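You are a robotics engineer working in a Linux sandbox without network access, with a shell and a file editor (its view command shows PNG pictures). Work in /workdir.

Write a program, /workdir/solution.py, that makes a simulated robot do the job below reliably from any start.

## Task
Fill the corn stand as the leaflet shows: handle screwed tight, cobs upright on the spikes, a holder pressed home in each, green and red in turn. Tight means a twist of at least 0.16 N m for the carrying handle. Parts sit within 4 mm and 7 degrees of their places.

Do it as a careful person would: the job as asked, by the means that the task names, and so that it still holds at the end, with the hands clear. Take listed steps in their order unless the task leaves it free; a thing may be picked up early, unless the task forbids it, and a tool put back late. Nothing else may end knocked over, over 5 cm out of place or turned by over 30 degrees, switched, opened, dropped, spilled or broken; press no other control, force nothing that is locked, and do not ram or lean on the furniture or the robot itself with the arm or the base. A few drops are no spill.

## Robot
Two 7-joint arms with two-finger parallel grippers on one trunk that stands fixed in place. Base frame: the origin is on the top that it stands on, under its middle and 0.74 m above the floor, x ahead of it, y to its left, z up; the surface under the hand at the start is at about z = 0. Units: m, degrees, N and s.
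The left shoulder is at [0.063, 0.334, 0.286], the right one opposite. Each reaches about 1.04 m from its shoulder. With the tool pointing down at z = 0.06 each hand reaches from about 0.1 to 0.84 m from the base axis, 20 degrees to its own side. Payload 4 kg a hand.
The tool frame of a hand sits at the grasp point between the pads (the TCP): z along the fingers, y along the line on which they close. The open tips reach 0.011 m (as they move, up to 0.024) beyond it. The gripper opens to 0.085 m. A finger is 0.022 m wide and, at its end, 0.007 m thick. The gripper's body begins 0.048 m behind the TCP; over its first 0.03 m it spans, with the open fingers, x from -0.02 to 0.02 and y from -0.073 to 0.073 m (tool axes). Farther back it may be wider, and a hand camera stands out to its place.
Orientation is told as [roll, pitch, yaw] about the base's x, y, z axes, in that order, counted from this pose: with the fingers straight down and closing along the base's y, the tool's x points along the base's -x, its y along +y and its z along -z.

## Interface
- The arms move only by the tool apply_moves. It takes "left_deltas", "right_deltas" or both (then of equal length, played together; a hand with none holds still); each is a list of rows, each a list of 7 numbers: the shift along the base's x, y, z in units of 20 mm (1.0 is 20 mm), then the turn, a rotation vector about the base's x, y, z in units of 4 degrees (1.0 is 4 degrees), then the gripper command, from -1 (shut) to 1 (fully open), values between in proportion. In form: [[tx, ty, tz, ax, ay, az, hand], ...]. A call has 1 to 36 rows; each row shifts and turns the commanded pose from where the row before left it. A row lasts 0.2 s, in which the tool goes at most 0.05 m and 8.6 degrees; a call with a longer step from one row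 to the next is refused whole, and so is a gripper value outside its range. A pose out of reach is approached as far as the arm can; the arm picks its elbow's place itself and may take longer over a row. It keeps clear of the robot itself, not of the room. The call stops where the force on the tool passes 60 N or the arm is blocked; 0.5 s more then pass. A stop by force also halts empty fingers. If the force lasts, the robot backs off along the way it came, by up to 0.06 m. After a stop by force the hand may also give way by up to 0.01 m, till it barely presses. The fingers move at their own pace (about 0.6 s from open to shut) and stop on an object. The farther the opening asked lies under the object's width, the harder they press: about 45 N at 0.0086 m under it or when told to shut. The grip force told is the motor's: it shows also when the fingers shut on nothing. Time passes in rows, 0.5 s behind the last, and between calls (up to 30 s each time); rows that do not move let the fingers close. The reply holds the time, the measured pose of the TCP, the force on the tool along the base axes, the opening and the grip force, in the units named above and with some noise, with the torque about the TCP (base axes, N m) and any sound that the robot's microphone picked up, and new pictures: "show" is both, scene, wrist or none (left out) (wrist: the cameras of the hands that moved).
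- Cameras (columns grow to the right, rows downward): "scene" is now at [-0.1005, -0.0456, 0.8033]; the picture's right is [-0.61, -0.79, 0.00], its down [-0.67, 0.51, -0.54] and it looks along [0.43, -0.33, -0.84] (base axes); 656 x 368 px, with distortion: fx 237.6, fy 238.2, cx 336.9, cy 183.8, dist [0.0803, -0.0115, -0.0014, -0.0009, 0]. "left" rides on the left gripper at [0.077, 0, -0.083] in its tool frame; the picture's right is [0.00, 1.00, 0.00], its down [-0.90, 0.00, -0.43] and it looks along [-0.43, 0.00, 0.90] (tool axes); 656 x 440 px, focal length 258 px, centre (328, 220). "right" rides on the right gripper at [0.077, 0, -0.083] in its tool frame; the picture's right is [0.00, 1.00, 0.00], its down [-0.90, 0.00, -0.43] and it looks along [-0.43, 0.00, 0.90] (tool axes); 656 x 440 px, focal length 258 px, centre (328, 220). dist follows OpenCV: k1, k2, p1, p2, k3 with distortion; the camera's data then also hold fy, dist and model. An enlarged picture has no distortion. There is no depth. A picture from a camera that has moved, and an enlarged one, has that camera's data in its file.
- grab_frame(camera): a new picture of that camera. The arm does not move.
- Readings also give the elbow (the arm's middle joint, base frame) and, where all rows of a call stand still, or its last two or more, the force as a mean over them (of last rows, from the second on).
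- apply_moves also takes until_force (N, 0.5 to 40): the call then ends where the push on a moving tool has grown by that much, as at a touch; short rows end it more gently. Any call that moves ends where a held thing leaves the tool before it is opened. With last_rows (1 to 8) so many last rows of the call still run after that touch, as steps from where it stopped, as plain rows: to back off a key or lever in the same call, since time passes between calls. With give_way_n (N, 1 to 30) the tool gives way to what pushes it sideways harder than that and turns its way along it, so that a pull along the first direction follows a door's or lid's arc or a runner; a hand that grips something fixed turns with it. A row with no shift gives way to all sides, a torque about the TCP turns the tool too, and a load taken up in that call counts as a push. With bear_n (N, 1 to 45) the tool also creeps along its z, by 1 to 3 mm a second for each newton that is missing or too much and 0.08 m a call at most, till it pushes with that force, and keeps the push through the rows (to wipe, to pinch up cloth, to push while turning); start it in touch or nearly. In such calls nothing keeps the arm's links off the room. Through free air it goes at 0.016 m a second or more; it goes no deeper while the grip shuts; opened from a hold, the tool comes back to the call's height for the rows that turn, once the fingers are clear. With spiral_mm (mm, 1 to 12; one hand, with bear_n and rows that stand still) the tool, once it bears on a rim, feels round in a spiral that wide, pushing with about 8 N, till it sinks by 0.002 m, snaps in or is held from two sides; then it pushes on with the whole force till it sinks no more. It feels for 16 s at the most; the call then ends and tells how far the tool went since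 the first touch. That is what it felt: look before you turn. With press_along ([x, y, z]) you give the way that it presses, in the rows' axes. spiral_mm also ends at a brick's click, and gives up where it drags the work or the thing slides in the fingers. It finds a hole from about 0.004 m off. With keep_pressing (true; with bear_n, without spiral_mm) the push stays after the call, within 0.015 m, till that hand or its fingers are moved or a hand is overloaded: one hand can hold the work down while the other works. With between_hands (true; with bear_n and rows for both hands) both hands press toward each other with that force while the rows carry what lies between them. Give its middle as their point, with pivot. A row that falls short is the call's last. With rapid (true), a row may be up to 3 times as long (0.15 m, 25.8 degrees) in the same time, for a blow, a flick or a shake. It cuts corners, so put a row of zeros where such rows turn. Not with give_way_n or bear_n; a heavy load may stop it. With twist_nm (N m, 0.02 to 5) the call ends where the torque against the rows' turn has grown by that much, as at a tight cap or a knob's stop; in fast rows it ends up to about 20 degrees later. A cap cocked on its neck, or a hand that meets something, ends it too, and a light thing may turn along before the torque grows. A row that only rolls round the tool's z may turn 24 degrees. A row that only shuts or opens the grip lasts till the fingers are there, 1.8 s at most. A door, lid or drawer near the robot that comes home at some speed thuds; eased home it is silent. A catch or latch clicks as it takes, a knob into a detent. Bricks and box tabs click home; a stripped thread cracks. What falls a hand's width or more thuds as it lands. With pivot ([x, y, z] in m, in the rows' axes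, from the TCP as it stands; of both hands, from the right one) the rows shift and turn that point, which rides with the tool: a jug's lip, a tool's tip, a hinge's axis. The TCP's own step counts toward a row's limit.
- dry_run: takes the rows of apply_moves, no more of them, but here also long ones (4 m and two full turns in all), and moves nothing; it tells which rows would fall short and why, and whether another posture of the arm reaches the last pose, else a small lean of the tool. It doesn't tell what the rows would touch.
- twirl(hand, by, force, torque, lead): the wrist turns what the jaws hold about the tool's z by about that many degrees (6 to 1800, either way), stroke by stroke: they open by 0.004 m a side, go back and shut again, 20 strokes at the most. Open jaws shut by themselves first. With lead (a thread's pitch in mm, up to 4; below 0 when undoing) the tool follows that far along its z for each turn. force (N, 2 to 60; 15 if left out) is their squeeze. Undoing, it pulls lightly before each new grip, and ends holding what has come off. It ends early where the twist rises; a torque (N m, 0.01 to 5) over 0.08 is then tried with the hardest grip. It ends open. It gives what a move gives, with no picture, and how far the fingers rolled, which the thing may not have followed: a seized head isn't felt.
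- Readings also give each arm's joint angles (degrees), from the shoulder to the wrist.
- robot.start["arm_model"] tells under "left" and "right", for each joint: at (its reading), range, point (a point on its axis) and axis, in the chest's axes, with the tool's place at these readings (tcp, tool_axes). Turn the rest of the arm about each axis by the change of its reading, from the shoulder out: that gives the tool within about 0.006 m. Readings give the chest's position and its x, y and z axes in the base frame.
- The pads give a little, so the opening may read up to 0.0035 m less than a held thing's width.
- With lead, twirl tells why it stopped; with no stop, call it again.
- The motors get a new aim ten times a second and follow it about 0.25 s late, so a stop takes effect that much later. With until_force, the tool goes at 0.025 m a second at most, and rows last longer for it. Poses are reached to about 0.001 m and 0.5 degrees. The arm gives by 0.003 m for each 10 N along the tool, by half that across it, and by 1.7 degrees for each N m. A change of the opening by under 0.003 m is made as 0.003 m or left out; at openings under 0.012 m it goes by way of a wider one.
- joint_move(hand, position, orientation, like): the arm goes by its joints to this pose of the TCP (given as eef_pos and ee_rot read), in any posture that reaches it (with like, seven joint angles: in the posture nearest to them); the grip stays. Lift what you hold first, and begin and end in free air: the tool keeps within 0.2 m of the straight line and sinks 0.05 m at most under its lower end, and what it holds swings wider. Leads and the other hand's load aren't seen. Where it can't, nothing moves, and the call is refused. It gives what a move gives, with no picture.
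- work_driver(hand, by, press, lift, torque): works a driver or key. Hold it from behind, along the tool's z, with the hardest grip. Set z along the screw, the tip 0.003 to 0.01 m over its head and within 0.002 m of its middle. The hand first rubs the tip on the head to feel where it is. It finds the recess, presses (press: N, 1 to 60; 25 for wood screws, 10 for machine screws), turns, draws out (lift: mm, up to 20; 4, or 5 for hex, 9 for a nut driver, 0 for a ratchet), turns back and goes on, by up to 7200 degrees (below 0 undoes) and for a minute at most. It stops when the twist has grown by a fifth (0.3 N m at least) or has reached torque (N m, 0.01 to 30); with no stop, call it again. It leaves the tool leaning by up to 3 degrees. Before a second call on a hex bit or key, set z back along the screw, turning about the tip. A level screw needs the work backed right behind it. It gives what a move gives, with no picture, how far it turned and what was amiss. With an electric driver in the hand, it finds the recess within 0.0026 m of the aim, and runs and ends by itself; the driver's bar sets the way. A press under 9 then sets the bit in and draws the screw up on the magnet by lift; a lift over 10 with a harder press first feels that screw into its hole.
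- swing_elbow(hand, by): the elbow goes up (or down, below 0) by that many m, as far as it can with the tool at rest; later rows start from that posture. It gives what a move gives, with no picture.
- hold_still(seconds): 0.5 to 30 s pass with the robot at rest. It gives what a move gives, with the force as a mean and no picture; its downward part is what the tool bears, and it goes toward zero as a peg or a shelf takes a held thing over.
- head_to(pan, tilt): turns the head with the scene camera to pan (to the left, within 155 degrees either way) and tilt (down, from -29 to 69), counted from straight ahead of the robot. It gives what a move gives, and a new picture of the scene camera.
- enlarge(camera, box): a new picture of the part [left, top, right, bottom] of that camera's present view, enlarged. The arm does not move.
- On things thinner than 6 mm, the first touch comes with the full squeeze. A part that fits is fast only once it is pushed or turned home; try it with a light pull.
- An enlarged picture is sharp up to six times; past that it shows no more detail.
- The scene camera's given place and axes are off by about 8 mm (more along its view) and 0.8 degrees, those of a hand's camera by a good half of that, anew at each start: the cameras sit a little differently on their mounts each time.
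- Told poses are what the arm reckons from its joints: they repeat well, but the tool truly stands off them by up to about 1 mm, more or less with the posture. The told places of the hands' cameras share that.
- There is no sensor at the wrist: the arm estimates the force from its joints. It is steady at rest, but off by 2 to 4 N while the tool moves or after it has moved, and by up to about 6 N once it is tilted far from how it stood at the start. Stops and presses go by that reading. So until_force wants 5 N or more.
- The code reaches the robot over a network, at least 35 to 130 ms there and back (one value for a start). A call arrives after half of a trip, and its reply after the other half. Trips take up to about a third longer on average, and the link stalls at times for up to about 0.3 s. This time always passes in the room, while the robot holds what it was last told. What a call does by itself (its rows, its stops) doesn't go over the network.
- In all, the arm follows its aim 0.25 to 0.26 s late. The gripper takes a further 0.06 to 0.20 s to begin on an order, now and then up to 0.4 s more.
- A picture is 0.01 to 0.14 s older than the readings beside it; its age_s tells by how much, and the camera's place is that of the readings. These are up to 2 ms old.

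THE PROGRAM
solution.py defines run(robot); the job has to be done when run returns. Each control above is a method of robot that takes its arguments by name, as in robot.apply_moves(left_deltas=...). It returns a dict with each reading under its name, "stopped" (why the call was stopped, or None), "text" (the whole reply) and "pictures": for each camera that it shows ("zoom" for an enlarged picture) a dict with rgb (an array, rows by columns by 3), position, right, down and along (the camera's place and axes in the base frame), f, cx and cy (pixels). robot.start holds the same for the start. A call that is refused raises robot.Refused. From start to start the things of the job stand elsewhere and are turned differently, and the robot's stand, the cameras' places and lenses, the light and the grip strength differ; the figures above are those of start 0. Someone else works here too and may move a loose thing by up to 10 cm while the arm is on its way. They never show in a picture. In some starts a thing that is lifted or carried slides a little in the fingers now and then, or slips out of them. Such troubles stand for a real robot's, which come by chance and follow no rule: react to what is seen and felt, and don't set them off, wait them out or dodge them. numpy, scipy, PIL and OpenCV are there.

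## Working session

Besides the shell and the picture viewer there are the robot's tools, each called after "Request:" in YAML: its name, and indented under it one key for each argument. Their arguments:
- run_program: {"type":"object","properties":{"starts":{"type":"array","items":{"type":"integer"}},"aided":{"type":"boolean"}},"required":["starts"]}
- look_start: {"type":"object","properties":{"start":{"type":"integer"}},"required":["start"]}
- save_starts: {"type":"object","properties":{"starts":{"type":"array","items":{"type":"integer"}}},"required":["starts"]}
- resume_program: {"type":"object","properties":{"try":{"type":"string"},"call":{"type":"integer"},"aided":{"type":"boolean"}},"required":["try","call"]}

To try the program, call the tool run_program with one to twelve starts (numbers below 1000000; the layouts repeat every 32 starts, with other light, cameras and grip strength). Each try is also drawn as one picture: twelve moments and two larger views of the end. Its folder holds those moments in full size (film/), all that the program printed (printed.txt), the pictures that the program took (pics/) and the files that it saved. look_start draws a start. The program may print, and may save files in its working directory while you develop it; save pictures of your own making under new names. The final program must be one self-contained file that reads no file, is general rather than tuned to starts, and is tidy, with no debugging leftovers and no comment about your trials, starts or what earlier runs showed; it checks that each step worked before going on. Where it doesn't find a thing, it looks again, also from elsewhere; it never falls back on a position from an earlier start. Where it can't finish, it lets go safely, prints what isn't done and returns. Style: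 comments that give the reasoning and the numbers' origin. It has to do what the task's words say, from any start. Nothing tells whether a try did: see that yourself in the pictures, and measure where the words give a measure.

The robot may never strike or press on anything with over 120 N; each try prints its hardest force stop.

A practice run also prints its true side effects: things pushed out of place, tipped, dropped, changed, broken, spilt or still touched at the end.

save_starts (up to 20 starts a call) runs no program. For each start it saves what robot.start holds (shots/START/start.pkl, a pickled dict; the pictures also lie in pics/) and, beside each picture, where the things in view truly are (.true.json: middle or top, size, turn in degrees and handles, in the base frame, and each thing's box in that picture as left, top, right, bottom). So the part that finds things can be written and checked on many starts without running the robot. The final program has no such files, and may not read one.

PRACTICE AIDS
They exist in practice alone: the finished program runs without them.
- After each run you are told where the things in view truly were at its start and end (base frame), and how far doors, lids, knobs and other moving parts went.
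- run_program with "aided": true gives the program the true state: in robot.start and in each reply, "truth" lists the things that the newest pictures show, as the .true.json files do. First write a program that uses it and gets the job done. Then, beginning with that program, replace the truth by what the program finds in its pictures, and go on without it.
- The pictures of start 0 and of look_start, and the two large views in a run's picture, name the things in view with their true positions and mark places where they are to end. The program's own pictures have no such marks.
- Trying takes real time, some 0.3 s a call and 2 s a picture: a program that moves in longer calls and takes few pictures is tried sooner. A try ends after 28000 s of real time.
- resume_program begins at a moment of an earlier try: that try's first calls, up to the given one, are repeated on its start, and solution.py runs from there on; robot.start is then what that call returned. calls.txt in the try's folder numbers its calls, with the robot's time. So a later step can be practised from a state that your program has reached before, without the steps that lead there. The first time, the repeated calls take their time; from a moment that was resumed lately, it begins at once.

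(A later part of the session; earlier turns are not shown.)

```bash
cd /workdir && cat src/b_arm.py && cat src/d_room.py
```

```text
# ---------------------------------------------------------------------------------------------
# The hand and the arm
# ---------------------------------------------------------------------------------------------
FULLY_OPEN = 0.085
PAD_HALF = 0.011
CAMERA_AT = np.array([0.077, 0.0, -0.083])      # nominal, in the tool frame


def tip_reach(opening):
    """How far the tips reach past the TCP: they ride on 57.5 mm links, 11 mm when fully open."""
    return np.sqrt(0.0575 ** 2 - (opening / 2 - 0.0055) ** 2) - 0.033


def hand_solids(opening):
    """The hand as convex solids in the tool frame, measured in side views of the other hand.

    Each solid lies between two rectangles, given as (x from, x to, y from, y to, z).
    """
    gap, tip = opening / 2, tip_reach(opening)

    def box(x0, x1, y0, y1, z0, z1):
        return (x0, x1, y0, y1, z0), (x0, x1, y0, y1, z1)

    finger = [
        box(-PAD_HALF, PAD_HALF, gap, gap + 0.007, tip, tip - 0.038),
        box(-PAD_HALF, PAD_HALF, gap + 0.002, gap + 0.0135, tip - 0.005, tip - 0.040),
        box(-0.0145, 0.0145, gap + 0.001, gap + 0.032, tip - 0.040, tip - 0.058),
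        ((-0.02, 0.02, gap + 0.001, gap + 0.015, tip - 0.044), (-0.02, 0.02, 0.006, 0.02, -0.08)),
        ((-0.016, 0.016, gap + 0.015, gap + 0.034, tip - 0.044),
         (-0.018, 0.018, 0.048, 0.066 + gap / 6, -0.065)),
        box(-0.018, 0.018, 0.040, 0.066 + gap / 6, -0.065, -0.092),
    ]
    mirrored = [tuple((x0, x1, -y1, -y0, z) for x0, x1, y0, y1, z in solid) for solid in finger]
    return finger + mirrored + [
        ((-0.02, 0.02, -0.022, 0.022, -0.047), (-0.02, 0.02, -0.048, 0.048, -0.080)),  # palm
        box(-0.056, -0.030, -0.020, 0.020, -0.077, -0.117),     # box on the back of the hand
        box(0.062, 0.099, -0.015, 0.015, -0.079, -0.116),       # camera
        box(0.035, 0.081, -0.047, 0.047, -0.137, -0.161),       # ledge over the camera
    ]


def solid_points(solid, spacing):
    """Points on the surface of one of the hand's solids."""
    near, far = np.array(solid)
    sizes = near[1] - near[0], near[3] - near[2], near[4] - far[4]
    steps = [np.linspace(0, 1, int(np.ceil(size / spacing)) + 1) for size in sizes]
    grid = np.array(list(itertools.product(*steps)))
    u, v, w = grid[((grid == 0) | (grid == 1)).any(axis=1)].T
    x0, x1, y0, y1, z = (near + w[:, None] * (far - near)).T
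    return np.stack([x0 + u * (x1 - x0), y0 + v * (y1 - y0), z], axis=1)


@lru_cache(maxsize=None)
def hand_points(opening_mm):
    """The hand's surface, sampled closely enough that no part or spike fits between the points."""
    solids = [solid_points(solid, 0.012) for solid in hand_solids(opening_mm / 1000)]
    barrel = [(0.039, -back) for back in np.arange(0.095, 0.25, 0.02)]
    return np.vstack(solids + [rings(barrel, np.zeros(3), UP, 16).reshape(-1, 3)])


class Kinematics:
    """The right arm with its elbow straight up: a turret, two links and a ball wrist.

    The joints' sideways offsets cancel to about 1 mm, which is ample for choosing postures.
    """

    def __init__(self, start):
        model = start["arm_model"]["right"]
        points, axes = np.array(model["point"]), np.array(model["axis"])
        self.shoulder = at_height(points[0], points[1][2]) + start["chest position"]
        self.upper = abs((points[3] - points[1]) @ axes[2])
        self.fore = abs((points[5] - points[3]) @ axes[4])
        self.hand = abs((model["tcp"] - points[5]) @ axes[6])
        # Keep off the stops: the arm's own choice of elbow differs by a few degrees.
        margin = np.array([10.0, 5.0, 0.0, 3.0, 10.0, 5.0, 10.0])
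        self.low, self.high = np.transpose(model["range"]) + [margin, -margin]
        self.low[3] = 20.0      # a straighter elbow follows a line badly

    def forward(self, q):
        """The tool's pose, the elbow and the wrist at these joint angles."""
        upper = turn(UP, q[0]) @ turn(EY, q[1])
        fore = upper @ turn(UP, -q[2]) @ turn(EY, q[3])
        tool = fore @ turn(UP, -q[4]) @ turn(EY, q[5]) @ turn(UP, 180.0 - q[6])
        elbow = self.shoulder + self.upper * upper[:, 2]
        wrist = elbow + self.fore * fore[:, 2]
        return make_pose(tool, wrist + self.hand * tool[:, 2]), elbow, wrist

    def track(self, start, goal):
        """Points that the TCP passes while the joints turn evenly from one posture to another."""
        return np.array([self.forward(q)[0][:3, 3] for q in np.linspace(start, goal, 9)])

    def postures(self, pose):
        """The joint angles that reach a pose: at most two, with the wrist bent either way."""
        wrist = pose[:3, 3] - self.hand * pose[:3, 2] - self.shoulder
        cos = (wrist @ wrist - self.upper ** 2 - self.fore ** 2) / (2 * self.upper * self.fore)
        if abs(cos) >= 1:
            return []
        bend = np.arccos(cos)
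        inner = np.arctan2(self.fore * np.sin(bend), self.upper + self.fore * cos)
        pan = bearing(wrist)
        lift, bend = np.degrees([np.arctan2(norm(wrist[:2]), wrist[2]) - inner, bend])
        rest = (turn(UP, pan) @ turn(EY, lift + bend)).T @ pose[:3, :3]
        roll, pitch = -bearing(rest[:, 2]), angle_between(rest[:, 2], UP)
        spin = bearing(rest[2])
        both = wrap(np.array([[pan, lift, 0.0, bend, roll, pitch, spin],
                              [pan, lift, 0.0, bend, roll + 180, -pitch, spin + 180]]))
        return [q for q in both if np.all((q >= self.low) & (q <= self.high))]

    def continued(self, q, pose):
        """The posture in which a short straight move from q to the pose ends, or None."""
        for other in self.postures(pose):
            if np.abs(other - q).max() < 50:
                return other
        return None


class Arm:
    """Motion commands for one hand. It keeps the commanded pose, since rows add to that."""

    def __init__(self, robot, side):
        self.robot, self.side = robot, side
        self.reading = robot.start
        self.aim = self.pose
        self.jaws = self.opening
        self.snapped = False    # whether a push fit was heard to go home

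    @property
    def pose(self):
        angles = Rotation.from_euler("xyz", self.reading[self.side + "_ee_rot"], degrees=True)
        return make_pose(angles.as_matrix() @ TOOL_DOWN, self.reading[self.side + "_eef_pos"])

    @property
    def joints(self):
        return np.array(self.reading[self.side + "_joint angles"])

    @property
    def opening(self):
        return self.reading[self.side + "_opening"]

    @property
    def force(self):
        return np.array(self.reading[self.side + "_ft_force"])

    def rows(self, shift, spin, count, **options):
        """Play equal rows that make up a shift and a turn; gives why they stopped, if they did."""
        grip = np.clip(2 * self.jaws / FULLY_OPEN - 1, -1, 1)
        row = [float(v) for v in (*(shift / count / 0.02), *(spin / count / 4), grip)]
        self.reading = self.robot.apply_moves(**{self.side + "_deltas": [row] * count}, **options)
        self.snapped |= "snap" in self.reading["text"]
        return self.reading["stopped"]

    def line(self, goal, step=0.03, **options):
        """Go straight to a pose, by step a row; gives why the arm stopped short, if it did."""
        shift, spin = difference(self.aim, goal)
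        count = int(np.clip(np.ceil(max(norm(shift) / step, norm(spin) / 8.0)), 1, 36))
        stopped = self.rows(shift, spin, count, **options)
        if not stopped:
            self.aim = goal
        elif "row's line" in stopped:
            way = unit(shift)
            self.aim = shifted(goal, way * (difference(goal, self.pose)[0] @ way))
        else:
            self.aim = self.pose
        return stopped

    def grip(self, opening):
        self.jaws = opening
        self.rows(STILL, STILL, 1)

    def swing(self, goal, posture):
        """Go to a pose by the joints; gives why the arm stopped short, if it did."""
        # A hair's turn keeps a level tool off the pole of the roll, pitch, yaw angles.
        angles = Rotation.from_matrix(goal[:3, :3] @ turn(EY, 1e-3) @ TOOL_DOWN)
        self.reading = self.robot.joint_move(
            hand=self.side, position=goal[:3, 3].tolist(),
            orientation=angles.as_euler("xyz", degrees=True).tolist(), like=posture.tolist())
        self.aim = self.pose if self.reading["stopped"] else goal
        return self.reading["stopped"]


# ---------------------------------------------------------------------------------------------
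# What stands where
# ---------------------------------------------------------------------------------------------
# The least match by which a thing counts as seen: about half of what the real one gives.
LEAST_MATCH = {"handle": 0.42, "cob": 0.38, "green": 0.45, "red": 0.45,
               "stand": 0.15, "tray": 0.35, "block": 0.5}
FAINT, SURE = 0.3, 0.65     # from afar, a part that matches between these needs a closer look
TOP_MARK = {"handle": BELLY["handle"], "cob": COB_HEIGHT}       # heights of the knob and the core
IN_SEAT = 0.25      # at a seat, a part matches by 0.4 even in glare, and an empty seat by 0.1


def blur(image, width):
    return cv2.GaussianBlur(image, (0, 0), width / CELL)


def peaks(image, least):
    """The ground points at which an image of the ground has a peak, the highest first."""
    found = (image == cv2.dilate(image, np.ones((11, 11)))) & (image > least)
    return GROUND[found][np.argsort(-image[found])]


def seen(thing):
    return thing.match > LEAST_MATCH[thing.kind]


class Room:
    """The map. A seat on the stand is named (kind of part, number of the spike)."""

    def __init__(self, shoulder):
        # The robot's own columns, with the berth that the arm gives them: two arms and the head.
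        self.columns = [prism(shoulder, 0.34, 0.06), prism(shoulder * [1, -1, 1], 0.8, 0.1),
                        prism((-0.08, 0.0), 0.9, 0.08)]
        self.shoulder = shoulder
        self.scenery = list(self.columns)
        self.bare = None        # how far round each point of the ground there is nothing but wood
        self.far_end = None     # the x of the leaflet's foot, beyond which the view is poor
        self.slabs = {}
        self.loose = []
        self.filled = []

    @property
    def stand(self):
        return self.slabs["stand"]

    def seated(self, seat):
        """The part as it is to end in a seat."""
        kind, spike = seat
        if kind == "handle":
            return Part(kind, at_height(self.stand.middle, THREAD_END), UP)
        foot = transform(self.stand.pose, SPIKE_RING * heading(45.0 * spike))
        return Part(kind, at_height(foot, PLATE_TOP + (kind != "cob") * COB_HEIGHT), UP)

    def waiting_handle(self):
        return Part("handle", transform(self.slabs["block"].pose, BLOCK_PEG), UP)

    def locate(self, view, pixel, height):
        """The point that a pixel shows if it is so high over the floor there, and that floor."""
        floors = [slab.prisms()[0] for slab in self.slabs.values()]
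        floors += [self.seated(seat).prism() for seat in self.filled
                   if seat[0] == "cob" and height < BELLY["red"]]   # a holder may lie on a cob
        floor = max([piece[-1] for piece in floors
                     if footprint_distance(piece, view.on_level(pixel, piece[-1] + height)) < 0],
                    default=0.0)
        return view.on_level(pixel, floor + height), floor

    def furniture(self):
        return [piece for slab in self.slabs.values() for piece in slab.prisms()]

    def obstacles(self, part=None, filled=None):
        """All but this part as prisms, with these seats filled (or those that are by now)."""
        prisms = self.furniture()
        if "stand" in self.slabs:
            prisms += [prism(self.seated(("cob", k)).foot, SPIKE_TOP, 0.005) for k in range(8)]
            prisms += [self.seated(seat).prism() for seat in filled or self.filled]
        prisms += [other.prism() for other in self.loose if other is not part]
        return np.array(self.scenery + prisms)

    def showing(self, views, point):
        """The views in which neither the hand nor the scenery hides a point."""
        def shows(view):
            if np.isnan(sample(view.colour, view.project(point)[None, None])).any():
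                return False
            return prism_distance(self.scenery, np.linspace(point, view.eye, 60)).min() > -0.012
        return [view for view in views if shows(view)]

    def map_scenery(self, views):
        """Find the walls ahead and on the right, where the wood ends, and the leaflets."""
        self.bare = CELL * ndimage.distance_transform_edt(mosaic(views, "timber", GROUND) > 0.2)
        x, y, _ = GROUND[(self.bare > 0.04) & (GROUND[..., 0] > 0.15)].T
        ahead, right = x[y < 0].max(initial=0) + 0.03, y.min(initial=0) - 0.03
        # The leaflet's foot is a long edge across the top, with the paper on its far side.
        form = FORMS["leaflet"]
        width = 2 * form.half[1]
        strip = cv2.blur(mosaic(views, "leaflet", GROUND), (round(width / CELL), 15))
        guesses = [Slab("leaflet", make_pose(np.eye(3), foot))
                   for foot in peaks(np.roll(strip, -8, axis=0) - np.roll(strip, 8, axis=0), 0.1)
                   if 0.3 < foot[0] < ahead - 0.1 and right + width / 2 < foot[1] < -width / 2]
        leaflet = best_fit(views, needed(guesses[:10], "leaflet"), 0.06)
        self.far_end = leaflet.middle[0]
        back = leaflet.middle + 0.2 * leaflet.pose[:3, 0]
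        # Another job's leaflet stands in line with it, where the wood to its left ends.
        left = y[np.abs(x - leaflet.middle[0] - 0.08) < CELL].max(initial=right) + 0.03
        self.scenery = [
            *self.columns,
            prism((ahead + 1, 0.0), 2.0, half=(1.0, 3.0)),
            prism((0.0, right - 1), 2.0, half=(3.0, 1.0)),
            prism(back, form.height + 0.02, 0.005, (0.2, width / 2), bearing(leaflet.pose[:3, 0]),
                  form.slant),
            prism((back[0], left + 1), form.height + 0.02, 0.0, (0.2, 1.0), 0.0, form.slant)]

    def place_slab(self, views, kind):
        """Search all the top that the arm works on for the stand or the tray."""
        look = mosaic(views, kind, GROUND + FORMS[kind].height * UP)
        patches = (blur(look, 0.05) - 0.7 * blur(look, 0.12)) * (norm(GROUND - self.shoulder) < 0.8)
        spots = [spot for spot in peaks(patches, 0.02) if self.showing(views, spot)][:3]
        rotations = [turn(UP, yaw) for yaw in range(0, 180, 30)]
        if kind == "stand":     # its round rim tells no turn
            rotations = [self.stand.pose[:3, :3] if kind in self.slabs else np.eye(3)]
        fits = [best_fit(self.showing(views, spot),
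                         [Slab(kind, make_pose(rotation, spot)) for rotation in rotations], 0.04)
                for spot in spots]
        self.slabs[kind] = max(needed(list(filter(seen, fits)), kind), key=lambda slab: slab.match)

    def place_block(self, views):
        """Find the block by the pattern of its holes; its outline tells which way round it is."""
        guesses = [guess for view in views for guess in hole_patterns(view)
                   if self.showing([view], guess.middle)]
        fits = [fit(self.showing(views, guess.middle), guess, 0.006, finest=0.001)
                for guess in guesses]
        scores = {block: block.match + guess.match for block, guess in zip(fits, guesses)
                  if seen(block)}
        block = max(needed(scores, "block"), key=scores.get)
        steps = np.arange(-0.006, 0.006, 0.0005)
        poses = [block.pose @ make_pose(turn(UP, yaw), (x, y, 0.0))
                 for yaw, x, y in itertools.product(np.arange(-2, 2.1, 0.5), steps, steps)]
        darkness = mosaic(self.showing(views, block.middle) or views, "dark",
                          np.array([transform(pose, BLOCK_HOLES) for pose in poses]))
        self.slabs["block"] = replace(block, pose=poses[np.argmax(darkness.sum(axis=1))])

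    def map_furniture(self, views):
        self.map_scenery(views)
        self.place_slab(views, "stand")
        self.place_slab(views, "tray")
        self.place_block(views)

    def neighbours(self, parts):
        """The other loose parts that are within a hand's half width of these."""
        return [other for other in self.loose if other not in parts
                and any(norm(other.belly - part.belly) < 0.08 for part in parts)]

    def free_spots(self, part=None):
        """Bare places for a part, the roomiest at a handy reach first."""
        spots = GROUND[::8, ::8].reshape(-1, 3)
        space = np.minimum(footprint_distance(self.obstacles(part), spots).min(axis=0),
                           self.bare[::8, ::8].ravel())
        # The floor behind the arms and a board beyond the tray are of wood too.
        space[(spots[:, 0] < self.shoulder[0] + 0.03) | (spots[:, 0] > self.far_end)] = 0
        space[spots[:, 1] > max(slab.middle[1] for slab in self.slabs.values()) + 0.1] = 0
        reach = norm((spots - self.shoulder)[:, :2])
        order = np.argsort(ramp(space, 0.1, 0.0) + 2 * np.abs(reach - 0.42))
        return [spots[k] for k in order if space[k] > 0.04]

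    def topmost(self):
        """For each spike, the kind of thing that tops it."""
        return {**dict.fromkeys(range(8), "spike"),
                **{spike: kind for kind, spike in self.filled if kind != "handle"}}

    def align_stand(self, view, stand):
        """Turn the stand till its spikes, or what tops them, agree with a view."""
        angles = np.arange(0.0, 360.0, 0.25)
        ring = transform(stand.pose, SPIKE_RING * heading(angles))[None]

        def trace(kind):
            if kind == "spike":
                band = ring + unit(ring - stand.middle) * np.arange(-4, 5)[:, None, None] * 0.0005
                return np.tanh(3 * glint(view, band + SPIKE_TOP * UP).max(axis=0))
            part = resting(kind, stand.middle, self.seated((kind, 0)).foot[2])
            return contrast(view, part, np.pad(ring[0] - stand.middle, ((0, 0), (0, 3))), 0.002)

        kinds = self.topmost()
        traces = {kind: trace(kind) for kind in set(kinds.values())}
        score = sum(np.roll(traces[kinds[spike]], -spike * len(angles) // 8) for spike in kinds)
        # Of turns that look alike, the smallest keeps the spikes' numbers.
        best = np.argmax(score - np.abs(wrap(angles)) / 45)
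        return replace(stand, pose=stand.pose @ make_pose(turn(UP, angles[best]), np.zeros(3)))

    def landmarks(self, view):
        """Where the spikes, or what tops them, are mapped and where they show: (count, 2, 3)."""
        pairs = []
        for spike, kind in self.topmost().items():
            if kind == "spike":
                tip = at_height(self.seated(("cob", spike)).foot, SPIKE_TOP)
                pairs += [(tip, point) for point in spike_tip(view, tip)]
            else:
                part = self.seated((kind, spike))
                found = fit([view], part, 0.006)
                pairs += [(part.foot, found.foot)] * int(found.match > IN_SEAT)
        return np.reshape(pairs, (-1, 2, 3))

    def measure_stand(self, view):
        """Map the stand by a view from above: roughly by its rim, then by its landmarks.

        Gives whether most of these then agree.
        """
        before = self.stand
        self.slabs["stand"] = self.align_stand(view, fit([view], before, 0.012))
        mapped, shown = np.moveaxis(self.landmarks(view), 1, 0)

        def motion(x):
            return turn_about(self.stand.middle, turn(UP, x[2]), [x[0], x[1], 0.0])

        if len(mapped) >= 5:
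            x = least_squares(lambda x: (transform(motion(x), mapped) - shown).ravel() / 0.0005,
                              np.zeros(3), loss="soft_l1", x_scale="jac").x
            if np.sum(norm(transform(motion(x), mapped) - shown) < 0.002) >= 5:
                self.slabs["stand"] = self.stand.moved(motion(x))
                return True
        self.slabs["stand"] = before
        return False

    def shows_filled(self, view, seat):
        """Whether a view from above shows the part within 3 mm of its place; the task allows 4."""
        wanted = self.seated(seat)
        found = fit([view], wanted, 0.006)
        return found.match > IN_SEAT and norm(found.foot - wanted.foot) < 0.003

    def is_stuck(self, part):
        """Whether a holder stands beside the block's holes, so with its pin in the wood."""
        holes = transform(self.slabs["block"].pose, BLOCK_HOLES)
        return (part.kind in COLOURS and part.upright and self.slabs["block"].covers(part.foot)
                and norm((holes - part.foot)[:, :2]).min() > 0.003)     # the holes' radius

    def admits(self, views, part, others=()):
        """Whether a part can be real: of its own colour, and neither print nor another's edge."""
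        if part.kind == "handle" and mosaic(views, "knob", part.belly[None, None]) < 0.2:
            return False
        return (prism_distance(self.scenery, part.points()).min() > -0.015
                and all(norm(part.middle - other.middle) > 1.4 * part.radius for other in others))

    def find(self, views, kind):
        """All that may be a part of a kind and isn't on the map, the best match first."""
        if kind != "handle":
            return self.follow_hints(views, kind, [True] * (kind == "cob") + [False])
        waiting = self.waiting_handle()
        handle = fit(self.showing(views, waiting.foot) or views, waiting, 0.004)
        if seen(handle):
            return [handle]
        guesses = [guess for guess in ranked(lying_handles(views, self.scenery))
                   if prism_distance(self.furniture(), guess.points()).min() > -0.005]
        lying = [best_fit(self.showing(views, guess.middle) or views, [guess], 0.012)
                 for guess in guesses[:6]]
        return ranked(ranked(part for part in lying if self.admits(views, part))[:2]
                      + self.follow_hints(views, kind, [True]))

    def follow_hints(self, views, kind, passes):
        """Fit parts where they may show; each pass goes by their tops (true) or their bellies."""
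        known, found = [*map(self.seated, self.filled), *self.loose], []
        for by_top, view in itertools.product(passes, views):
            for pixel in hints(view, kind, by_top):
                taken = view.mask([part.surface() for part in known + found if part.kind == kind], 3)
                if sample(np.float32(taken), pixel[None, None]).item() != 0:
                    continue
                guesses = self.guesses(view, pixel, kind, by_top)
                showing = self.showing(views, guesses[0].belly)
                if view in showing:
                    part = best_fit(showing, guesses, 0.012)
                    if part.match > FAINT and self.admits(showing, part, known + found):
                        found.append(part)
        return ranked(found)

    def guesses(self, view, pixel, kind, by_top=False):
        """The ways in which a part may rest where a pixel shows its belly, or its top from above."""
        standing = resting(kind, *self.locate(view, pixel, (TOP_MARK if by_top else BELLY)[kind]))
        if by_top:
            return [standing]
        place = self.locate(view, pixel, standing.radius)
        lying = [resting(kind, *place, way) for way in range(0, 360, 30)]
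        # A holder stands only on the block, with its pin in a hole.
        return lying + [standing] * (kind not in COLOURS or self.slabs["block"].covers(standing.foot))


def hints(view, kind, by_top):
    """The pixels that may show the belly of a part, or the knob or core of one that stands."""
    def look(name, width):
        return blur(np.nan_to_num(sample(view.looks[name], pixels)), width)

    radius = SHAPES[kind][0][0]
    rise = (TOP_MARK[kind] if by_top else radius) * UP
    pixels = view.project(GROUND + rise)
    if kind == "handle":
        spots = peaks(look("pale", 0.03) - look("pale", 0.009), 0.12)
    elif by_top:
        spots = peaks((look("pale", 0.006) - look("pale", 0.011)) * look("cob", 0.01) ** 2, 0.01)
    else:
        spots = peaks(look(kind, 0.7 * radius), 0.3)
    return view.project(spots + rise)


def lying_handles(views, scenery):
    """For each way of lying, the handle where the views best show a shaft that ends in a knob."""
    @lru_cache(maxsize=None)
    def layer(look, level):
        points = GROUND + level * CELL * UP
        free = prism_distance(scenery, points).min(axis=0).reshape(GROUND.shape[:2]) > 0
        return blur(mosaic(views, look, points) * free, 0.006 if look == "knob" else 0.002)

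    def shown(look, point):
        x, y, z = np.round(point / CELL).astype(int)
        return np.roll(layer(look, z), (-x, -y), axis=(0, 1))

    floors = np.arange(0.0, 0.035, 0.008)       # an end that juts over an edge rises above it
    for under_foot, under_knob, way in itertools.product(floors, floors[:4], range(0, 360, 5)):
        part = resting("handle", np.zeros(3), under_foot, way)
        part = replace(part, axis=unit(part.belly + (under_knob - under_foot) * UP - part.foot))
        shaft = [shown("shaft", part.foot + up * part.axis) for up in np.linspace(0.02, 0.1, 6)]
        score = (shown("knob", part.belly) * np.prod(shaft, axis=0) ** 0.5).ravel()
        yield Part("handle", part.foot + GROUND.reshape(-1, 3)[score.argmax()], part.axis, score.max())


def hole_patterns(view):
    """The block where a view shows its holes best, once for each way round."""
    def best(yaw):
        cells = np.round(BLOCK_HOLES @ turn(UP, yaw).T / CELL).astype(int)
        score = sum(np.roll(specks, -cell[:2], axis=(0, 1)) for cell in cells).ravel()
        pose = make_pose(turn(UP, yaw), GROUND.reshape(-1, 3)[score.argmax()])
        return Slab("block", pose, score.max())

    pixels = view.project(GROUND + FORMS["block"].height * UP)
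    dark = np.nan_to_num(sample(view.looks["dark"], pixels))
    specks = np.clip(dark - cv2.medianBlur(dark, 5), -0.2, 0.2)
    # Print has darker specks than the holes are, but no calm wood round them.
    specks = np.minimum(blur(specks, 0.002), 0.08) - blur(np.abs(specks), 0.012)
    return [max(map(best, range(first, first + 180, 2)), key=lambda slab: slab.match)
            for first in (0, 180)]


def glint(view, points):
    """How much each point of a grid shines out of its surroundings, as a spike's flat tip does."""
    size = 0.0008 * view.scale(points.mean(axis=(0, 1)))
    near, wide = (cv2.GaussianBlur(view.colour[..., 1], (0, 0), k * size) for k in (0.8, 2.0))
    return np.nan_to_num(sample(np.log(near / wide), view.project(points)))


def spike_tip(view, near):
    """A list of the spike's tip that shows within 5 mm of a point, empty if none does."""
    points = near + np.moveaxis(np.mgrid[-50:51, -50:51, 0:1], 0, -1)[:, :, 0] * 0.0001
    shine = glint(view, points)
    if shine.max() < 0.1:
        return []
    weights = np.maximum(shine - 0.7 * shine.max(), 0)
    return [np.average(points.reshape(-1, 3), axis=0, weights=weights.ravel())]


def calibrate(views, stand):
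    """Find the camera's mount, with the stand's place, from where several views show the spikes.

    Gives the mount, the stand and the typical miss that is left (m).
    """
    tips = SPIKE_RING * heading(np.arange(8) * 45.0) + SPIKE_TOP * UP
    hub = FORMS["stand"].height * UP
    sightings = []
    for view in views:
        # The rim takes up most of a view's error, which leaves each tip close to its place.
        local = fit([view], stand, 0.03, shifts=(EX, EY, UP))
        found = [(transform(local.pose, hub), hub)] * int(seen(local))
        for tip in tips if view.scale(stand.middle) > 1000 else ():
            found += [(point, tip) for point in spike_tip(view, transform(local.pose, tip))]
        sightings += [(view.told, unit(point - view.eye) @ view.pose[:3, :3], target)
                      for point, target in found]
    if len(sightings) < 24:
        raise Trouble("the spikes don't show")
    told, rays, targets = map(np.array, zip(*sightings))

    def unpack(x):
        return (make_pose(cv2.Rodrigues(x[3:6])[0], x[:3]),
                stand.pose @ make_pose(turn(UP, x[8]), [x[6], x[7], 0.0]))

    def misses(x):
        mount, pose = unpack(x)
        eyes = told @ mount
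        return np.cross(transform(pose, targets) - eyes[:, :3, 3],
                        np.einsum("nij,nj->ni", eyes[:, :3, :3], rays))

    # A sighting is good to 0.4 pixels; the mount is said to be off by some 5 mm (more along the
    # view) and half a degree.
    error = 0.0015 * norm(told[:, :3, 3] - stand.middle)[:, None]
    spread = np.array([0.005, 0.005, 0.01, 0.008, 0.008, 0.008])
    x = least_squares(lambda x: np.append(misses(x) / error, x[:6] / spread), np.zeros(9),
                      loss="soft_l1", x_scale="jac").x
    mount, pose = unpack(x)
    return mount, replace(stand, pose=pose), np.median(norm(misses(x)))
```

```bash
cd /workdir && cat mk.sh dev/wrap.py dev/x_inj.py dev/lg.sh dev/x_res.py; cat dev/rl.py; cat dev/sub.py
```

```text
#!/bin/bash
cd /workdir; cat src/[a-f]_*.py dev/wrap.py "$@" > solution.py; python -c "import solution"


# ======================= development wrapper =======================
import pickle, sys, time, traceback, copy
np.set_printoptions(precision=4, suppress=True, linewidth=200)
_run = run
_L = []; _M = []; _F = []; _D = [0]; _J = []
def _fmt(x):
    if isinstance(x, Part): return '%s(%s %s m%.2f)' % (x.kind, (x.foot*1000).round(1), x.axis.round(3), x.match)
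    if isinstance(x, Slab): return '%s(%s %.1f m%.2f)' % (x.kind, (x.middle[:2]*1000).round(1), bearing(x.pose[:3, 0]), x.match)
    if isinstance(x, Stop): return 'Stop(%s z%s cam%.0f op%.0f c%.1f)' % ((x.pose[:3, 3]*1000).round(1), x.pose[:3, 2].round(2), bearing(x.pose[:3, 0]), x.opening*1000, x.cost)
    if isinstance(x, View): return 'view'
    if callable(x): return getattr(x, '__name__', '?')
    if isinstance(x, np.ndarray): return str((x[:3, 3]*1000).round(1)) if x.shape == (4, 4) else str(x) if x.size < 8 else '[..]'
    if isinstance(x, float): return '%.4f' % x
    if isinstance(x, list): return '[%d]' % len(x)
    return str(x)
def _log(*a):
    _F[0].write('%6.0f %s%s\n' % (_J[0].arm.reading.get('t', 0) if _J else 0, ' '*_D[0], ' '.join(map(_fmt, a)))); _F[0].flush()
def _trace(name):
    f = getattr(Job, name)
    def g(self, *a, **k):
        big = name in _BIG
        if big: _log('>'+name, *a)
        _D[0] += 1
        try: r = f(self, *a, **k)
        except Exception as e:
            _D[0] -= 1; _log('!'+name, repr(e)[:200]); raise
        _D[0] -= 1
        arm = self.arm; extra = []
        if name in ('lower', 'press', 'rise', 'screw_tight'): extra = ['at', arm.pose, 'F', arm.force.round(0), 'op %.1f' % (arm.opening*1000)]
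        if name in ('measure_held', 'pick'): extra = ['held', self.held]
        if name in ('inspect_stand', 'calibrate_camera'): extra = [self.room.stand]
        if name == 'calibrate_camera': extra += [self.camera.mount]
        _log(name, *(() if big else a), '->', r, *extra)
        if name == 'map_room':
            for x in [*self.room.slabs.values(), *self.room.loose]: _log('     ', x)
        return r
    g.__name__ = name
    setattr(Job, name, g)
_BIG = ('fill', 'shift', 'insert', 'map_room', 'back_off', 'pick', 'fetch')
for _n in (*_BIG, 'lower', 'press', 'rise', 'calibrate_camera', 'inspect_stand', 'review', 'look_again', 'measure_held', 'locate_seat', 'screw_tight', 'put_down', 'travel', 'stand_in_place', 'examine', 'seize', 'free_holders'):
    if hasattr(Job, _n): _trace(_n)
_fit = fit
def fit(views, thing, *a, **k):
    r = _fit(views, thing, *a, **k); c = sys._getframe(1).f_code.co_name
    if hasattr(Job, c): _log('fit', c, r, 'd', ((r.middle-thing.middle)*1000).round(1))
    return r
class _Robot:
    def __init__(s, r): s.r = r; s.n = 0
    def __getattr__(s, k):
        f = getattr(s.r, k)
        if k in ('start', 'Refused'): return f
        def g(*a, **kw):
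            s.n += 1
            if k == 'joint_move':
                A = _J[0].arm; q0 = A.joints; t0 = A.reading['t']; like = np.array(kw['like'])
                try: r = f(*a, **kw)
                except Exception:
                    s.n -= 1; _M.append((q0, like, None, 0, 0)); _log('JM refused', q0.round(0), like.round(0)); raise
                q1 = np.array(r['right_joint angles']); e = norm(np.array(r['right_eef_pos'])-kw['position']); _M.append((q0, like, q1, r['t']-t0, e))
                if np.abs(q1-like).max() > 12 or e > .003: _log('JM odd', q0.round(0), like.round(0), q1.round(0), 'dt %.1f e %.1f' % (r['t']-t0, e*1000))
            else: r = f(*a, **kw)
            if r.get('stopped') and 'as much as' not in r['stopped']: _log('STOP', k, r['stopped'][:150])
            snd = [l for l in r['text'].splitlines() if 'sound' in l.lower() or 'heard' in l.lower()]
            if snd: _log('SOUND', snd[0], kw.get('bear_n', ''))
            if k == 'twirl' or 'spiral_mm' in kw: _log(k, ' | '.join(r['text'].splitlines()[-4:]))
            if k in ('grab_frame', 'enlarge'):
                J = _J[0]; fr = sys._getframe(1); st = []
                while fr: st.append(fr.f_code.co_name); fr = fr.f_back
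                tag = [x for x in st if x != 'g'][1]
                _L.append(dict(tag=tag, call=s.n, tool=J.arm.pose, opening=J.arm.opening, truth=r.get('truth'), mount=J.camera.mount, gains=J.camera.gains,
                               held=J.held and vars(J.held), filled=list(J.room.filled), slabs={k: v.pose for k, v in J.room.slabs.items()}, loose=[vars(p) for p in J.room.loose], scenery=list(J.room.scenery), joints=J.arm.joints))
                _log('PIC', s.n, tag)
            return r
        return g
_init = Job.__init__
def _i(self, robot): _init(self, robot); _J[:] = [self]
Job.__init__ = _i
def run(robot):
    _F[:] = [open('log.txt', 'w')]; t = time.process_time()
    try: _run(_Robot(robot))
    except Exception: traceback.print_exc(limit=-3, file=sys.stdout)
    pickle.dump(_L, open('log.pkl', 'wb')); pickle.dump(_M, open('jm.pkl', 'wb'))
    print('t %.0f cpu %.0f pics %d' % (_J[0].arm.reading['t'], time.process_time()-t, len(_L)))
import os
_rng=np.random.default_rng(int(os.getcwd().split('start')[-1])); _mode=[None]; _cnt={}
def _drop(J,v):
    A=J.arm; _log('INJECT',_mode[0],J.held.moved(A.pose)); print('inject',_mode[0],J.held.kind); _mode[0]=None
    A.jaws=A.opening+.005; A.line(shifted(A.aim,v+1e-5),max(norm(v)/3,1e-3)); A.line(shifted(A.aim,.03*UP),.012); A.grip(0.); J.check_hold('left the tool')
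_p=Job.pick; _r=Job.rise; _s=Job.swing; _l=Job.lower
def pick(J,part,plan):
    k=part.kind; _cnt[k]=_cnt.get(k,0)+1; p=(.6 if _cnt[k]==1 else 0) if k=='handle' else .25
    _mode[0]=_rng.choice(['lift','travel','seat'],p=[.35,.55,.1]) if _rng.random()<p else None
    return _p(J,part,plan)
def rise(J,h=RISE):
    if J.held and _mode[0]=='lift': _r(J,_rng.uniform(.02,.08)); _drop(J,.02*UP+.003*heading(_rng.uniform(0,360)))
    return _r(J,h)
def swing(J,a,b,goal=None):
    if J.held and _mode[0]=='travel':
        f=_rng.uniform(.1,.9); _s(J,a,a+f*(b-a)); F=J.kinematics.forward
        _drop(J,.02*unit(F(a+(f+.02)*(b-a))[0][:3,3]-F(a+f*(b-a))[0][:3,3]))
    return _s(J,a,b,goal)
def lower(J,goal):
    if J.held and _mode[0]=='seat': J.arm.line(shifted(goal,_rng.uniform(.03,.08)*UP),.005); _drop(J,0*UP)
    return _l(J,goal)
Job.pick,Job.rise,Job.swing,Job.lower=pick,rise,swing,lower
#!/bin/bash
# lg.sh run from to [pattern to drop]
grep -v "PIC\|^ *[0-9]* \{7,\}[a-z]*(" /workdir/runs/$1/log.txt | awk -v a=$2 -v b=$3 '$1>=a && $1<=b' | grep -v "${4:-XXXX}" | sed 's/  */ /g; s/\[ /[/g; s/ \]/]/g; s/ \[0. 0. 1.\]//g; s/ -> None//' | cut -c1-${5:-170}
def resumed(robot, run, call):
    s=robot.start
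    s['pictures']={'right':robot.r.grab_frame(camera='right')['pictures']['right']}
    if 'arm_model' not in s: s['arm_model']=pickle.load(open('/workdir/shots/0/start.pkl','rb'))['arm_model']
    J=Job(robot); l=[l for l in pickle.load(open(f'/workdir/runs/{run}/log.pkl','rb')) if l['call']<=call][-1]; R=J.room
    J.camera.mount,J.camera.gains,J.calibrated=l['mount'],l['gains'],True
    R.scenery=[p if len(p)==10 else np.insert(p,8,np.inf) for p in l['scenery']]; R.filled=l['filled']; R.far_end=.52; R.slabs={k:Slab(k,p) for k,p in l['slabs'].items()}; R.loose=[Part(**p) for p in l['loose']]
    J.held=l['held'] and Part(**l['held'])
    if J.held: J.arm.jaws=0.
    return J
from lib import *
NM={'handle':'carrying handle','cob':'corn cob','green':'green corn holder','red':'red corn holder','stand':'corn stand'}
def err(p,T):
    c=(p.top+p.nose)/2 if isinstance(p,Part) else p.middle
    return min((c-t['centre'] for t in T or [] if t['name']==NM[p.kind]),key=norm,default=np.full(3,np.nan))
def draw(v,things,z=1,col=(0,255,255),im=None):
    if im is None: im=cv2.resize(v.rgb,None,fx=z,fy=z,interpolation=cv2.INTER_CUBIC)
    for t in things:
        if (t.middle-v.eye)@v.pose[:3,2]<.03: continue
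        for e in edges(v,t):
            p=(v.project(outline(v,e[1])[0])+.5)*z-.5
            for q in p: cv2.circle(im,tuple(np.clip(q*8,-9999,99999).round().astype(int).tolist()),10,col,-1,cv2.LINE_AA,3)
    return im
MOUNT={}
def recal(run):
    Z=list(rviews(run,['calibrate_camera'])); st=next(rviews(run,['inspect_stand'])).room.stand
    MOUNT[run],st,res=calibrate(Z,st); print(run,'recal',MOUNT[run][:3,3]*1000,st.middle,res*1000)
def rviews(run,tags=None):
    d=glob.glob(f'/workdir/runs/{run}')[0]
    L=pickle.load(open(d+'/log.pkl','rb'))
    fs=[f for f in sorted(glob.glob(d+'/pics/*.png'),key=lambda f:int(f.split('/')[-1].split('_')[0])) if '/000_' not in f]
    for l,f in zip(L,fs[-len(L):]):
        if tags and l['tag'] not in tags: continue
        cam=Camera(); cam.mount,cam.gains=MOUNT.get(run,L[-1]['mount']),L[-1]['gains']
        v=view(f,l['opening'],cam); v.tool=l['tool']; v.tag=l['tag']; v.truth=l['truth']; v.log=l; v.file=f; v.run=d.split('/')[-1]
        R=Room(np.array([.06,-.33,.286])); R.scenery=[p if len(p)==10 else np.insert(p,8,np.inf) for p in l['scenery']]; R.filled=l['filled']; R.far_end=.52; R.slabs={k:Slab(k,p) for k,p in l['slabs'].items()}; R.loose=[Part(**p) for p in l['loose']]
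        v.room=R; v.part=l['held'] and Part(**l['held']).moved(v.tool)
        yield v
def runs(pat): return [d.split('/')[-1] for d in sorted(glob.glob('/workdir/runs/'+pat))]
def central(v,things): return min(things,key=lambda p:norm(v.project(p.middle)-[328,220]))
def sub(f,*pairs):
    f='/workdir/src/'+f if '/' not in f else f
    s=open(f).read()
    for a,b in pairs:
        if isinstance(a,tuple):
            i=s.index(a[0]); j=s.index(a[1],i) if a[1] else len(s); s=s[:i]+b+s[j:]
        else:
            assert s.count(a)==1,(s.count(a),a)
            s=s.replace(a,b)
    open(f,'w').write(s)
```

```bash
cd /workdir && cat runs/033_start87/printed.txt | head -20; dev/lg.sh 033_start87 0 99999 "fit \|JM" | tail -60 | head -45
```

```text
inject travel handle
Trouble: the handle part slipped out of the fingers
Trouble: no clear way for the arm
Trouble: no clear way for the arm
Trouble: no clear way for the arm
Trouble: no clear way for the arm
Trouble: no clear way for the arm
Trouble: no clear way for the arm
Trouble: no clear way for the arm
Trouble: no clear way for the arm
Trouble: no clear way for the arm
Stopped, as a step has failed ten times. Not done: handle, cob part on spike 1, cob part on spike 2, cob part on spike 3, cob part on spike 4, cob part on spike 5, cob part on spike 6, cob part on spike 7, cob part on spike 8, green part on spike 1, red part on spike 2, green part on spike 3, red part on spike 4, green part on spike 5, red part on spike 6, green part on spike 7, red part on spike 8
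t 258 cpu 91 pics 28
 142 travel Stop([253.2 18.6 404.9] z[0.08 0.15 -0.98] cam61 op85 c0.0) 0.0000
 151 travel Stop([256.6 -337.4 264.9] z[0.15 -0.09 -0.98] cam-30 op85 c0.0) 0.0000
 151 inspect_stand -> view stand([310.2 -370.3] -0.0 m0.76)
 176 travel Stop([110.6 -174.2 302.9] z[0. 0.17 -0.98] cam90 op85 c0.0) 0.0000
 179 travel Stop([192.4 -221.5 302.9] z[0.15 0.09 -0.98] cam30 op85 c0.0) 0.0000
 184 travel Stop([184.2 -34.9 302.9] z[0.17 -0. -0.98] cam-0 op85 c0.0) 0.0000
 184 examine cob([200.6 -112.8 4.] m0.65) -> cob([201.6 -112.1 4.] m0.77)
 184 map_room
 184 >fill ('handle', 0)
 184 >shift red([330.9 -499.2 10.8] [0.992 -0.03 -0.122] m0.80)
 184 >pick red([330.9 -499.2 10.8] [0.992 -0.03 -0.122] m0.80) <lambda>
 208 travel Stop([340.4 -493.5 24.7] z[-0.01 -0.34 -0.94] cam88 op58 c9.1)
 208 look_again red([330.9 -499.2 10.8] [0.992 -0.03 -0.122] m0.80) -> red([332.1 -500. 10.8] [0.992 -0.012 -0.122] m0.80)
 210 travel Stop([341.5 -492.2 24.7] z[-0. -0.34 -0.94] cam89 op58 c8.3)
 216 lower [341.5 -492.2 24.7] -> -0.0012 at [341.7 -492.5 23.5] F [0. -0. 1.] op 58.5
 217 seize red([330.9 -499.2 10.8] [0.992 -0.03 -0.122] m0.80) <lambda> -> (Part(kind='red', foot=array([0.3321, -0.5 , 0.0108]), axis=array([0.9925, -0.0116, -0.1219]), 
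 220 rise 0.0900 at [341. -492.4 113.7] F [3. 0. 0.] op 50.8
 220 pick held red([-2.8 -0. 14.8] [0.363 0. 0.932] m0.80)
 220 !travel Trouble('no clear way for the arm')
 220 !put_down Trouble('no clear way for the arm')
 220 !shift Trouble('no clear way for the arm')
 220 !fill Trouble('no clear way for the arm')
 220 >back_off
 224 !travel Trouble('no clear way for the arm')
 224 !put_down Trouble('no clear way for the arm')
 224 !back_off Trouble('no clear way for the arm')
 224 >back_off
 227 !travel Trouble('no clear way for the arm')
 227 !put_down Trouble('no clear way for the arm')
 227 !back_off Trouble('no clear way for the arm')
 227 >back_off
 228 !travel Trouble('no clear way for the arm')
 228 !put_down Trouble('no clear way for the arm')
 228 !back_off Trouble('no clear way for the arm')
 228 >back_off
 231 !travel Trouble('no clear way for the arm')
 231 !put_down Trouble('no clear way for the arm')
 231 !back_off Trouble('no clear way for the arm')
 231 >back_off
 232 !travel Trouble('no clear way for the arm')
 232 !put_down Trouble('no clear way for the arm')
 232 !back_off Trouble('no clear way for the arm')
 232 >back_off
 235 !travel Trouble('no clear way for the arm')
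 235 !put_down Trouble('no clear way for the arm')
```

```bash
cd /workdir && cat runs/033_start83/printed.txt | uniq -c | head -40; cat runs/033_start84/printed.txt | uniq -c | head -40; ls runs/033_start83 runs/033_start83/film
```

```text
      1 inject lift handle
      1 Trouble: the handle part slipped out of the fingers
      1 inject travel cob
      1 Trouble: the cob part slipped out of the fingers
      8 Trouble: found no grasp
      1 inject travel cob
      1 Trouble: the cob part slipped out of the fingers
      6 Trouble: found no grasp
      1 inject travel red
      1 Trouble: the red part slipped out of the fingers
      1 Trouble: found no grasp
      1 Trouble: found no cob part
      1 Trouble: found no grasp
      1 inject lift red
      1 Trouble: the red part slipped out of the fingers
      3 Trouble: found no grasp
      1 Trouble: found no cob part
      1 Trouble: found no grasp
      1 Stopped, as a step has failed ten times. Not done: cob part on spike 8, green part on spike 1, red part on spike 2, green part on spike 3, red part on spike 4, green part on spike 5, red part on spike 6, green part on spike 7, red part on spike 8
      1 t 2672 cpu 715 pics 395
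      1 inject travel cob
      1 Trouble: the cob part slipped out of the fingers
      1 inject travel cob
      1 Trouble: the cob part slipped out of the fingers
      1 Trouble: the fingers shut on nothing
      1 inject travel red
      2 Trouble: the red part slipped out of the fingers
      1 inject travel red
      1 Trouble: the red part slipped out of the fingers
      1 inject seat red
      1 Trouble: the red part slipped out of the fingers
      1 Trouble: the red part doesn't go into its seat
      1 Trouble: the red part slipped out of the fingers
      9 Trouble: found no grasp
      1 Stopped, as a step has failed ten times. Not done: red part on spike 6
      1 t 2298 cpu 400 pics 256
runs/033_start83:
calls.txt
film
film.png
jm.pkl
log.pkl
log.txt
pics
printed.txt
solution.py

runs/033_start83/film:
00_0s.png
01_63s.png
02_111s.png
03_176s.png
04_404s.png
05_650s.png
06_912s.png
07_1259s.png
08_1554s.png
09_1917s.png
10_2244s.png
11_2672s.png
```

```bash
cd /workdir && ./mk.sh && cat dev/lib.py | head -40 && grep -n -A22 "184  *map_room" runs/033_start87/log.txt | cut -c1-110 | head -30; tail -25 runs/033_start87/calls.txt | cut -c1-200 | head -8
```

```text
import sys,glob,pickle,json,time; sys.path.insert(0,'/workdir/dev')
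from ut import load,mont
import numpy as np
np.set_printoptions(precision=4,suppress=True,linewidth=170)
_src=''.join(open(f).read() for f in sorted(glob.glob('/workdir/src/*.py')))
open('/tmp/sol_all.py','w').write(_src); sys.path.insert(0,'/tmp')
from sol_all import *
_a=np.radians(25.46)
CAM=make_pose(np.array([[0,1,0],[-np.cos(_a),0,-np.sin(_a)],[-np.sin(_a),0,np.cos(_a)]]).T,[0.0772,0.0004,-0.0832])
import os; AUG=[float(os.environ.get('AUG',0))]
def view(f,opening=0.085,cam=None):
    c=load(f)
    if AUG[0]:
        ref=np.median(cv2.imread(f.rsplit('/',1)[0]+'/000_right.png')[:250,:,1]); c['rgb']=np.uint8(np.clip(c['rgb']*(AUG[0]/ref),0,255))
    v=View(cam or Camera(),c,np.eye(4),opening); v.tool=v.told@np.linalg.inv(CAM); v.rgb=c['rgb']; return v
SV=[0,1,3,4,5,8,11,12,13,17,19,30]
def survey(s,run='012'):
    cam=Camera()
    V=[view(f,cam=cam) for f in sorted(glob.glob(f'/workdir/runs/{run}_start{s}/pics/*_right.png'))[1:7]]
    G=np.dstack([*np.meshgrid(np.arange(-.05,.6,.01),np.arange(-.9,-.3,.01),indexing='ij')]); G=np.dstack([G,0*G[...,0]])
    L=np.log([sample(v.colour,v.project(G)) for v in V]).reshape(-1,3); w=np.nanmedian(L-L[:,1:2],0)
    cam.gains=np.exp([.19,0,-.29]-w)
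    for v in V: v.forget()
    return V
def truth(s,run='012'):
    d=[]
    for T in pickle.load(open(f'/workdir/runs/{run}_start{s}/truth.pkl','rb')):
        for t in T or []:
            if not any(u['name']==t['name'] and norm(np.array(u.get('centre',u.get('top')))-t.get('centre',t.get('top')))<.005 for u in d): d.append(t)
    return d
106:   184 map_room -> None
107-   184       stand([ 310.2 -370.3] -0.0 m0.76)
108-   184       tray([ 283.1 -112.7] 0.5 m0.79)
109-   184       block([ 314.5 -609.5] 0.0 m0.82)
110-   184       handle([ 372.5 -540.    24. ] [0. 0. 1.] m0.70)
111-   184       cob([365.1 -43.5   4. ] [0. 0. 1.] m0.90)
112-   184       cob([201.4 -44.9   4. ] [0. 0. 1.] m0.90)
113-   184       cob([ 365.7 -180.3    4. ] [0. 0. 1.] m0.89)
114-   184       cob([282.9 -43.5   4. ] [0. 0. 1.] m0.88)
115-   184       cob([ 365.4 -111.9    4. ] [0. 0. 1.] m0.88)
116-   184       cob([ 282.8 -180.6    4. ] [0. 0. 1.] m0.86)
117-   184       cob([ 201.  -180.4    4. ] [0. 0. 1.] m0.75)
118-   184       cob([ 201.6 -112.1    4. ] [0. 0. 1.] m0.77)
119-   184       green([ 197.1 -616.6   10.8] [-0.552 -0.825 -0.122] m0.81)
120-   184       green([ 442.7 -700.6   10.8] [-0.552 -0.825 -0.122] m0.81)
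121-   184       green([ 127.9 -594.4   10.8] [-0.884  0.451 -0.122] m0.79)
122-   184       green([ 140.6 -448.2   10.8] [ 0.984  0.13  -0.122] m0.73)
123-   184       red([ 127.  -714.1   10.8] [-0.351  0.928 -0.122] m0.82)
124-   184       red([ 202.3 -516.7   10.8] [ 0.16  -0.98  -0.122] m0.82)
125-   184       red([ 330.9 -499.2   10.8] [ 0.992 -0.03  -0.122] m0.80)
126-   184       red([ 437.3 -534.6   10.8] [-0.727  0.675 -0.122] m0.79)
127-   184 >fill ('handle', 0)
128-   184  >shift red([ 330.9 -499.2   10.8] [ 0.992 -0.03  -0.122] m0.80)
68 179.4 s enlarge
69 183.8 s joint_move
70 184.0 s enlarge
71 198.4 s apply_moves
72 203.1 s joint_move
73 207.5 s joint_move
74 207.7 s enlarge
75 209.5 s apply_moves
```

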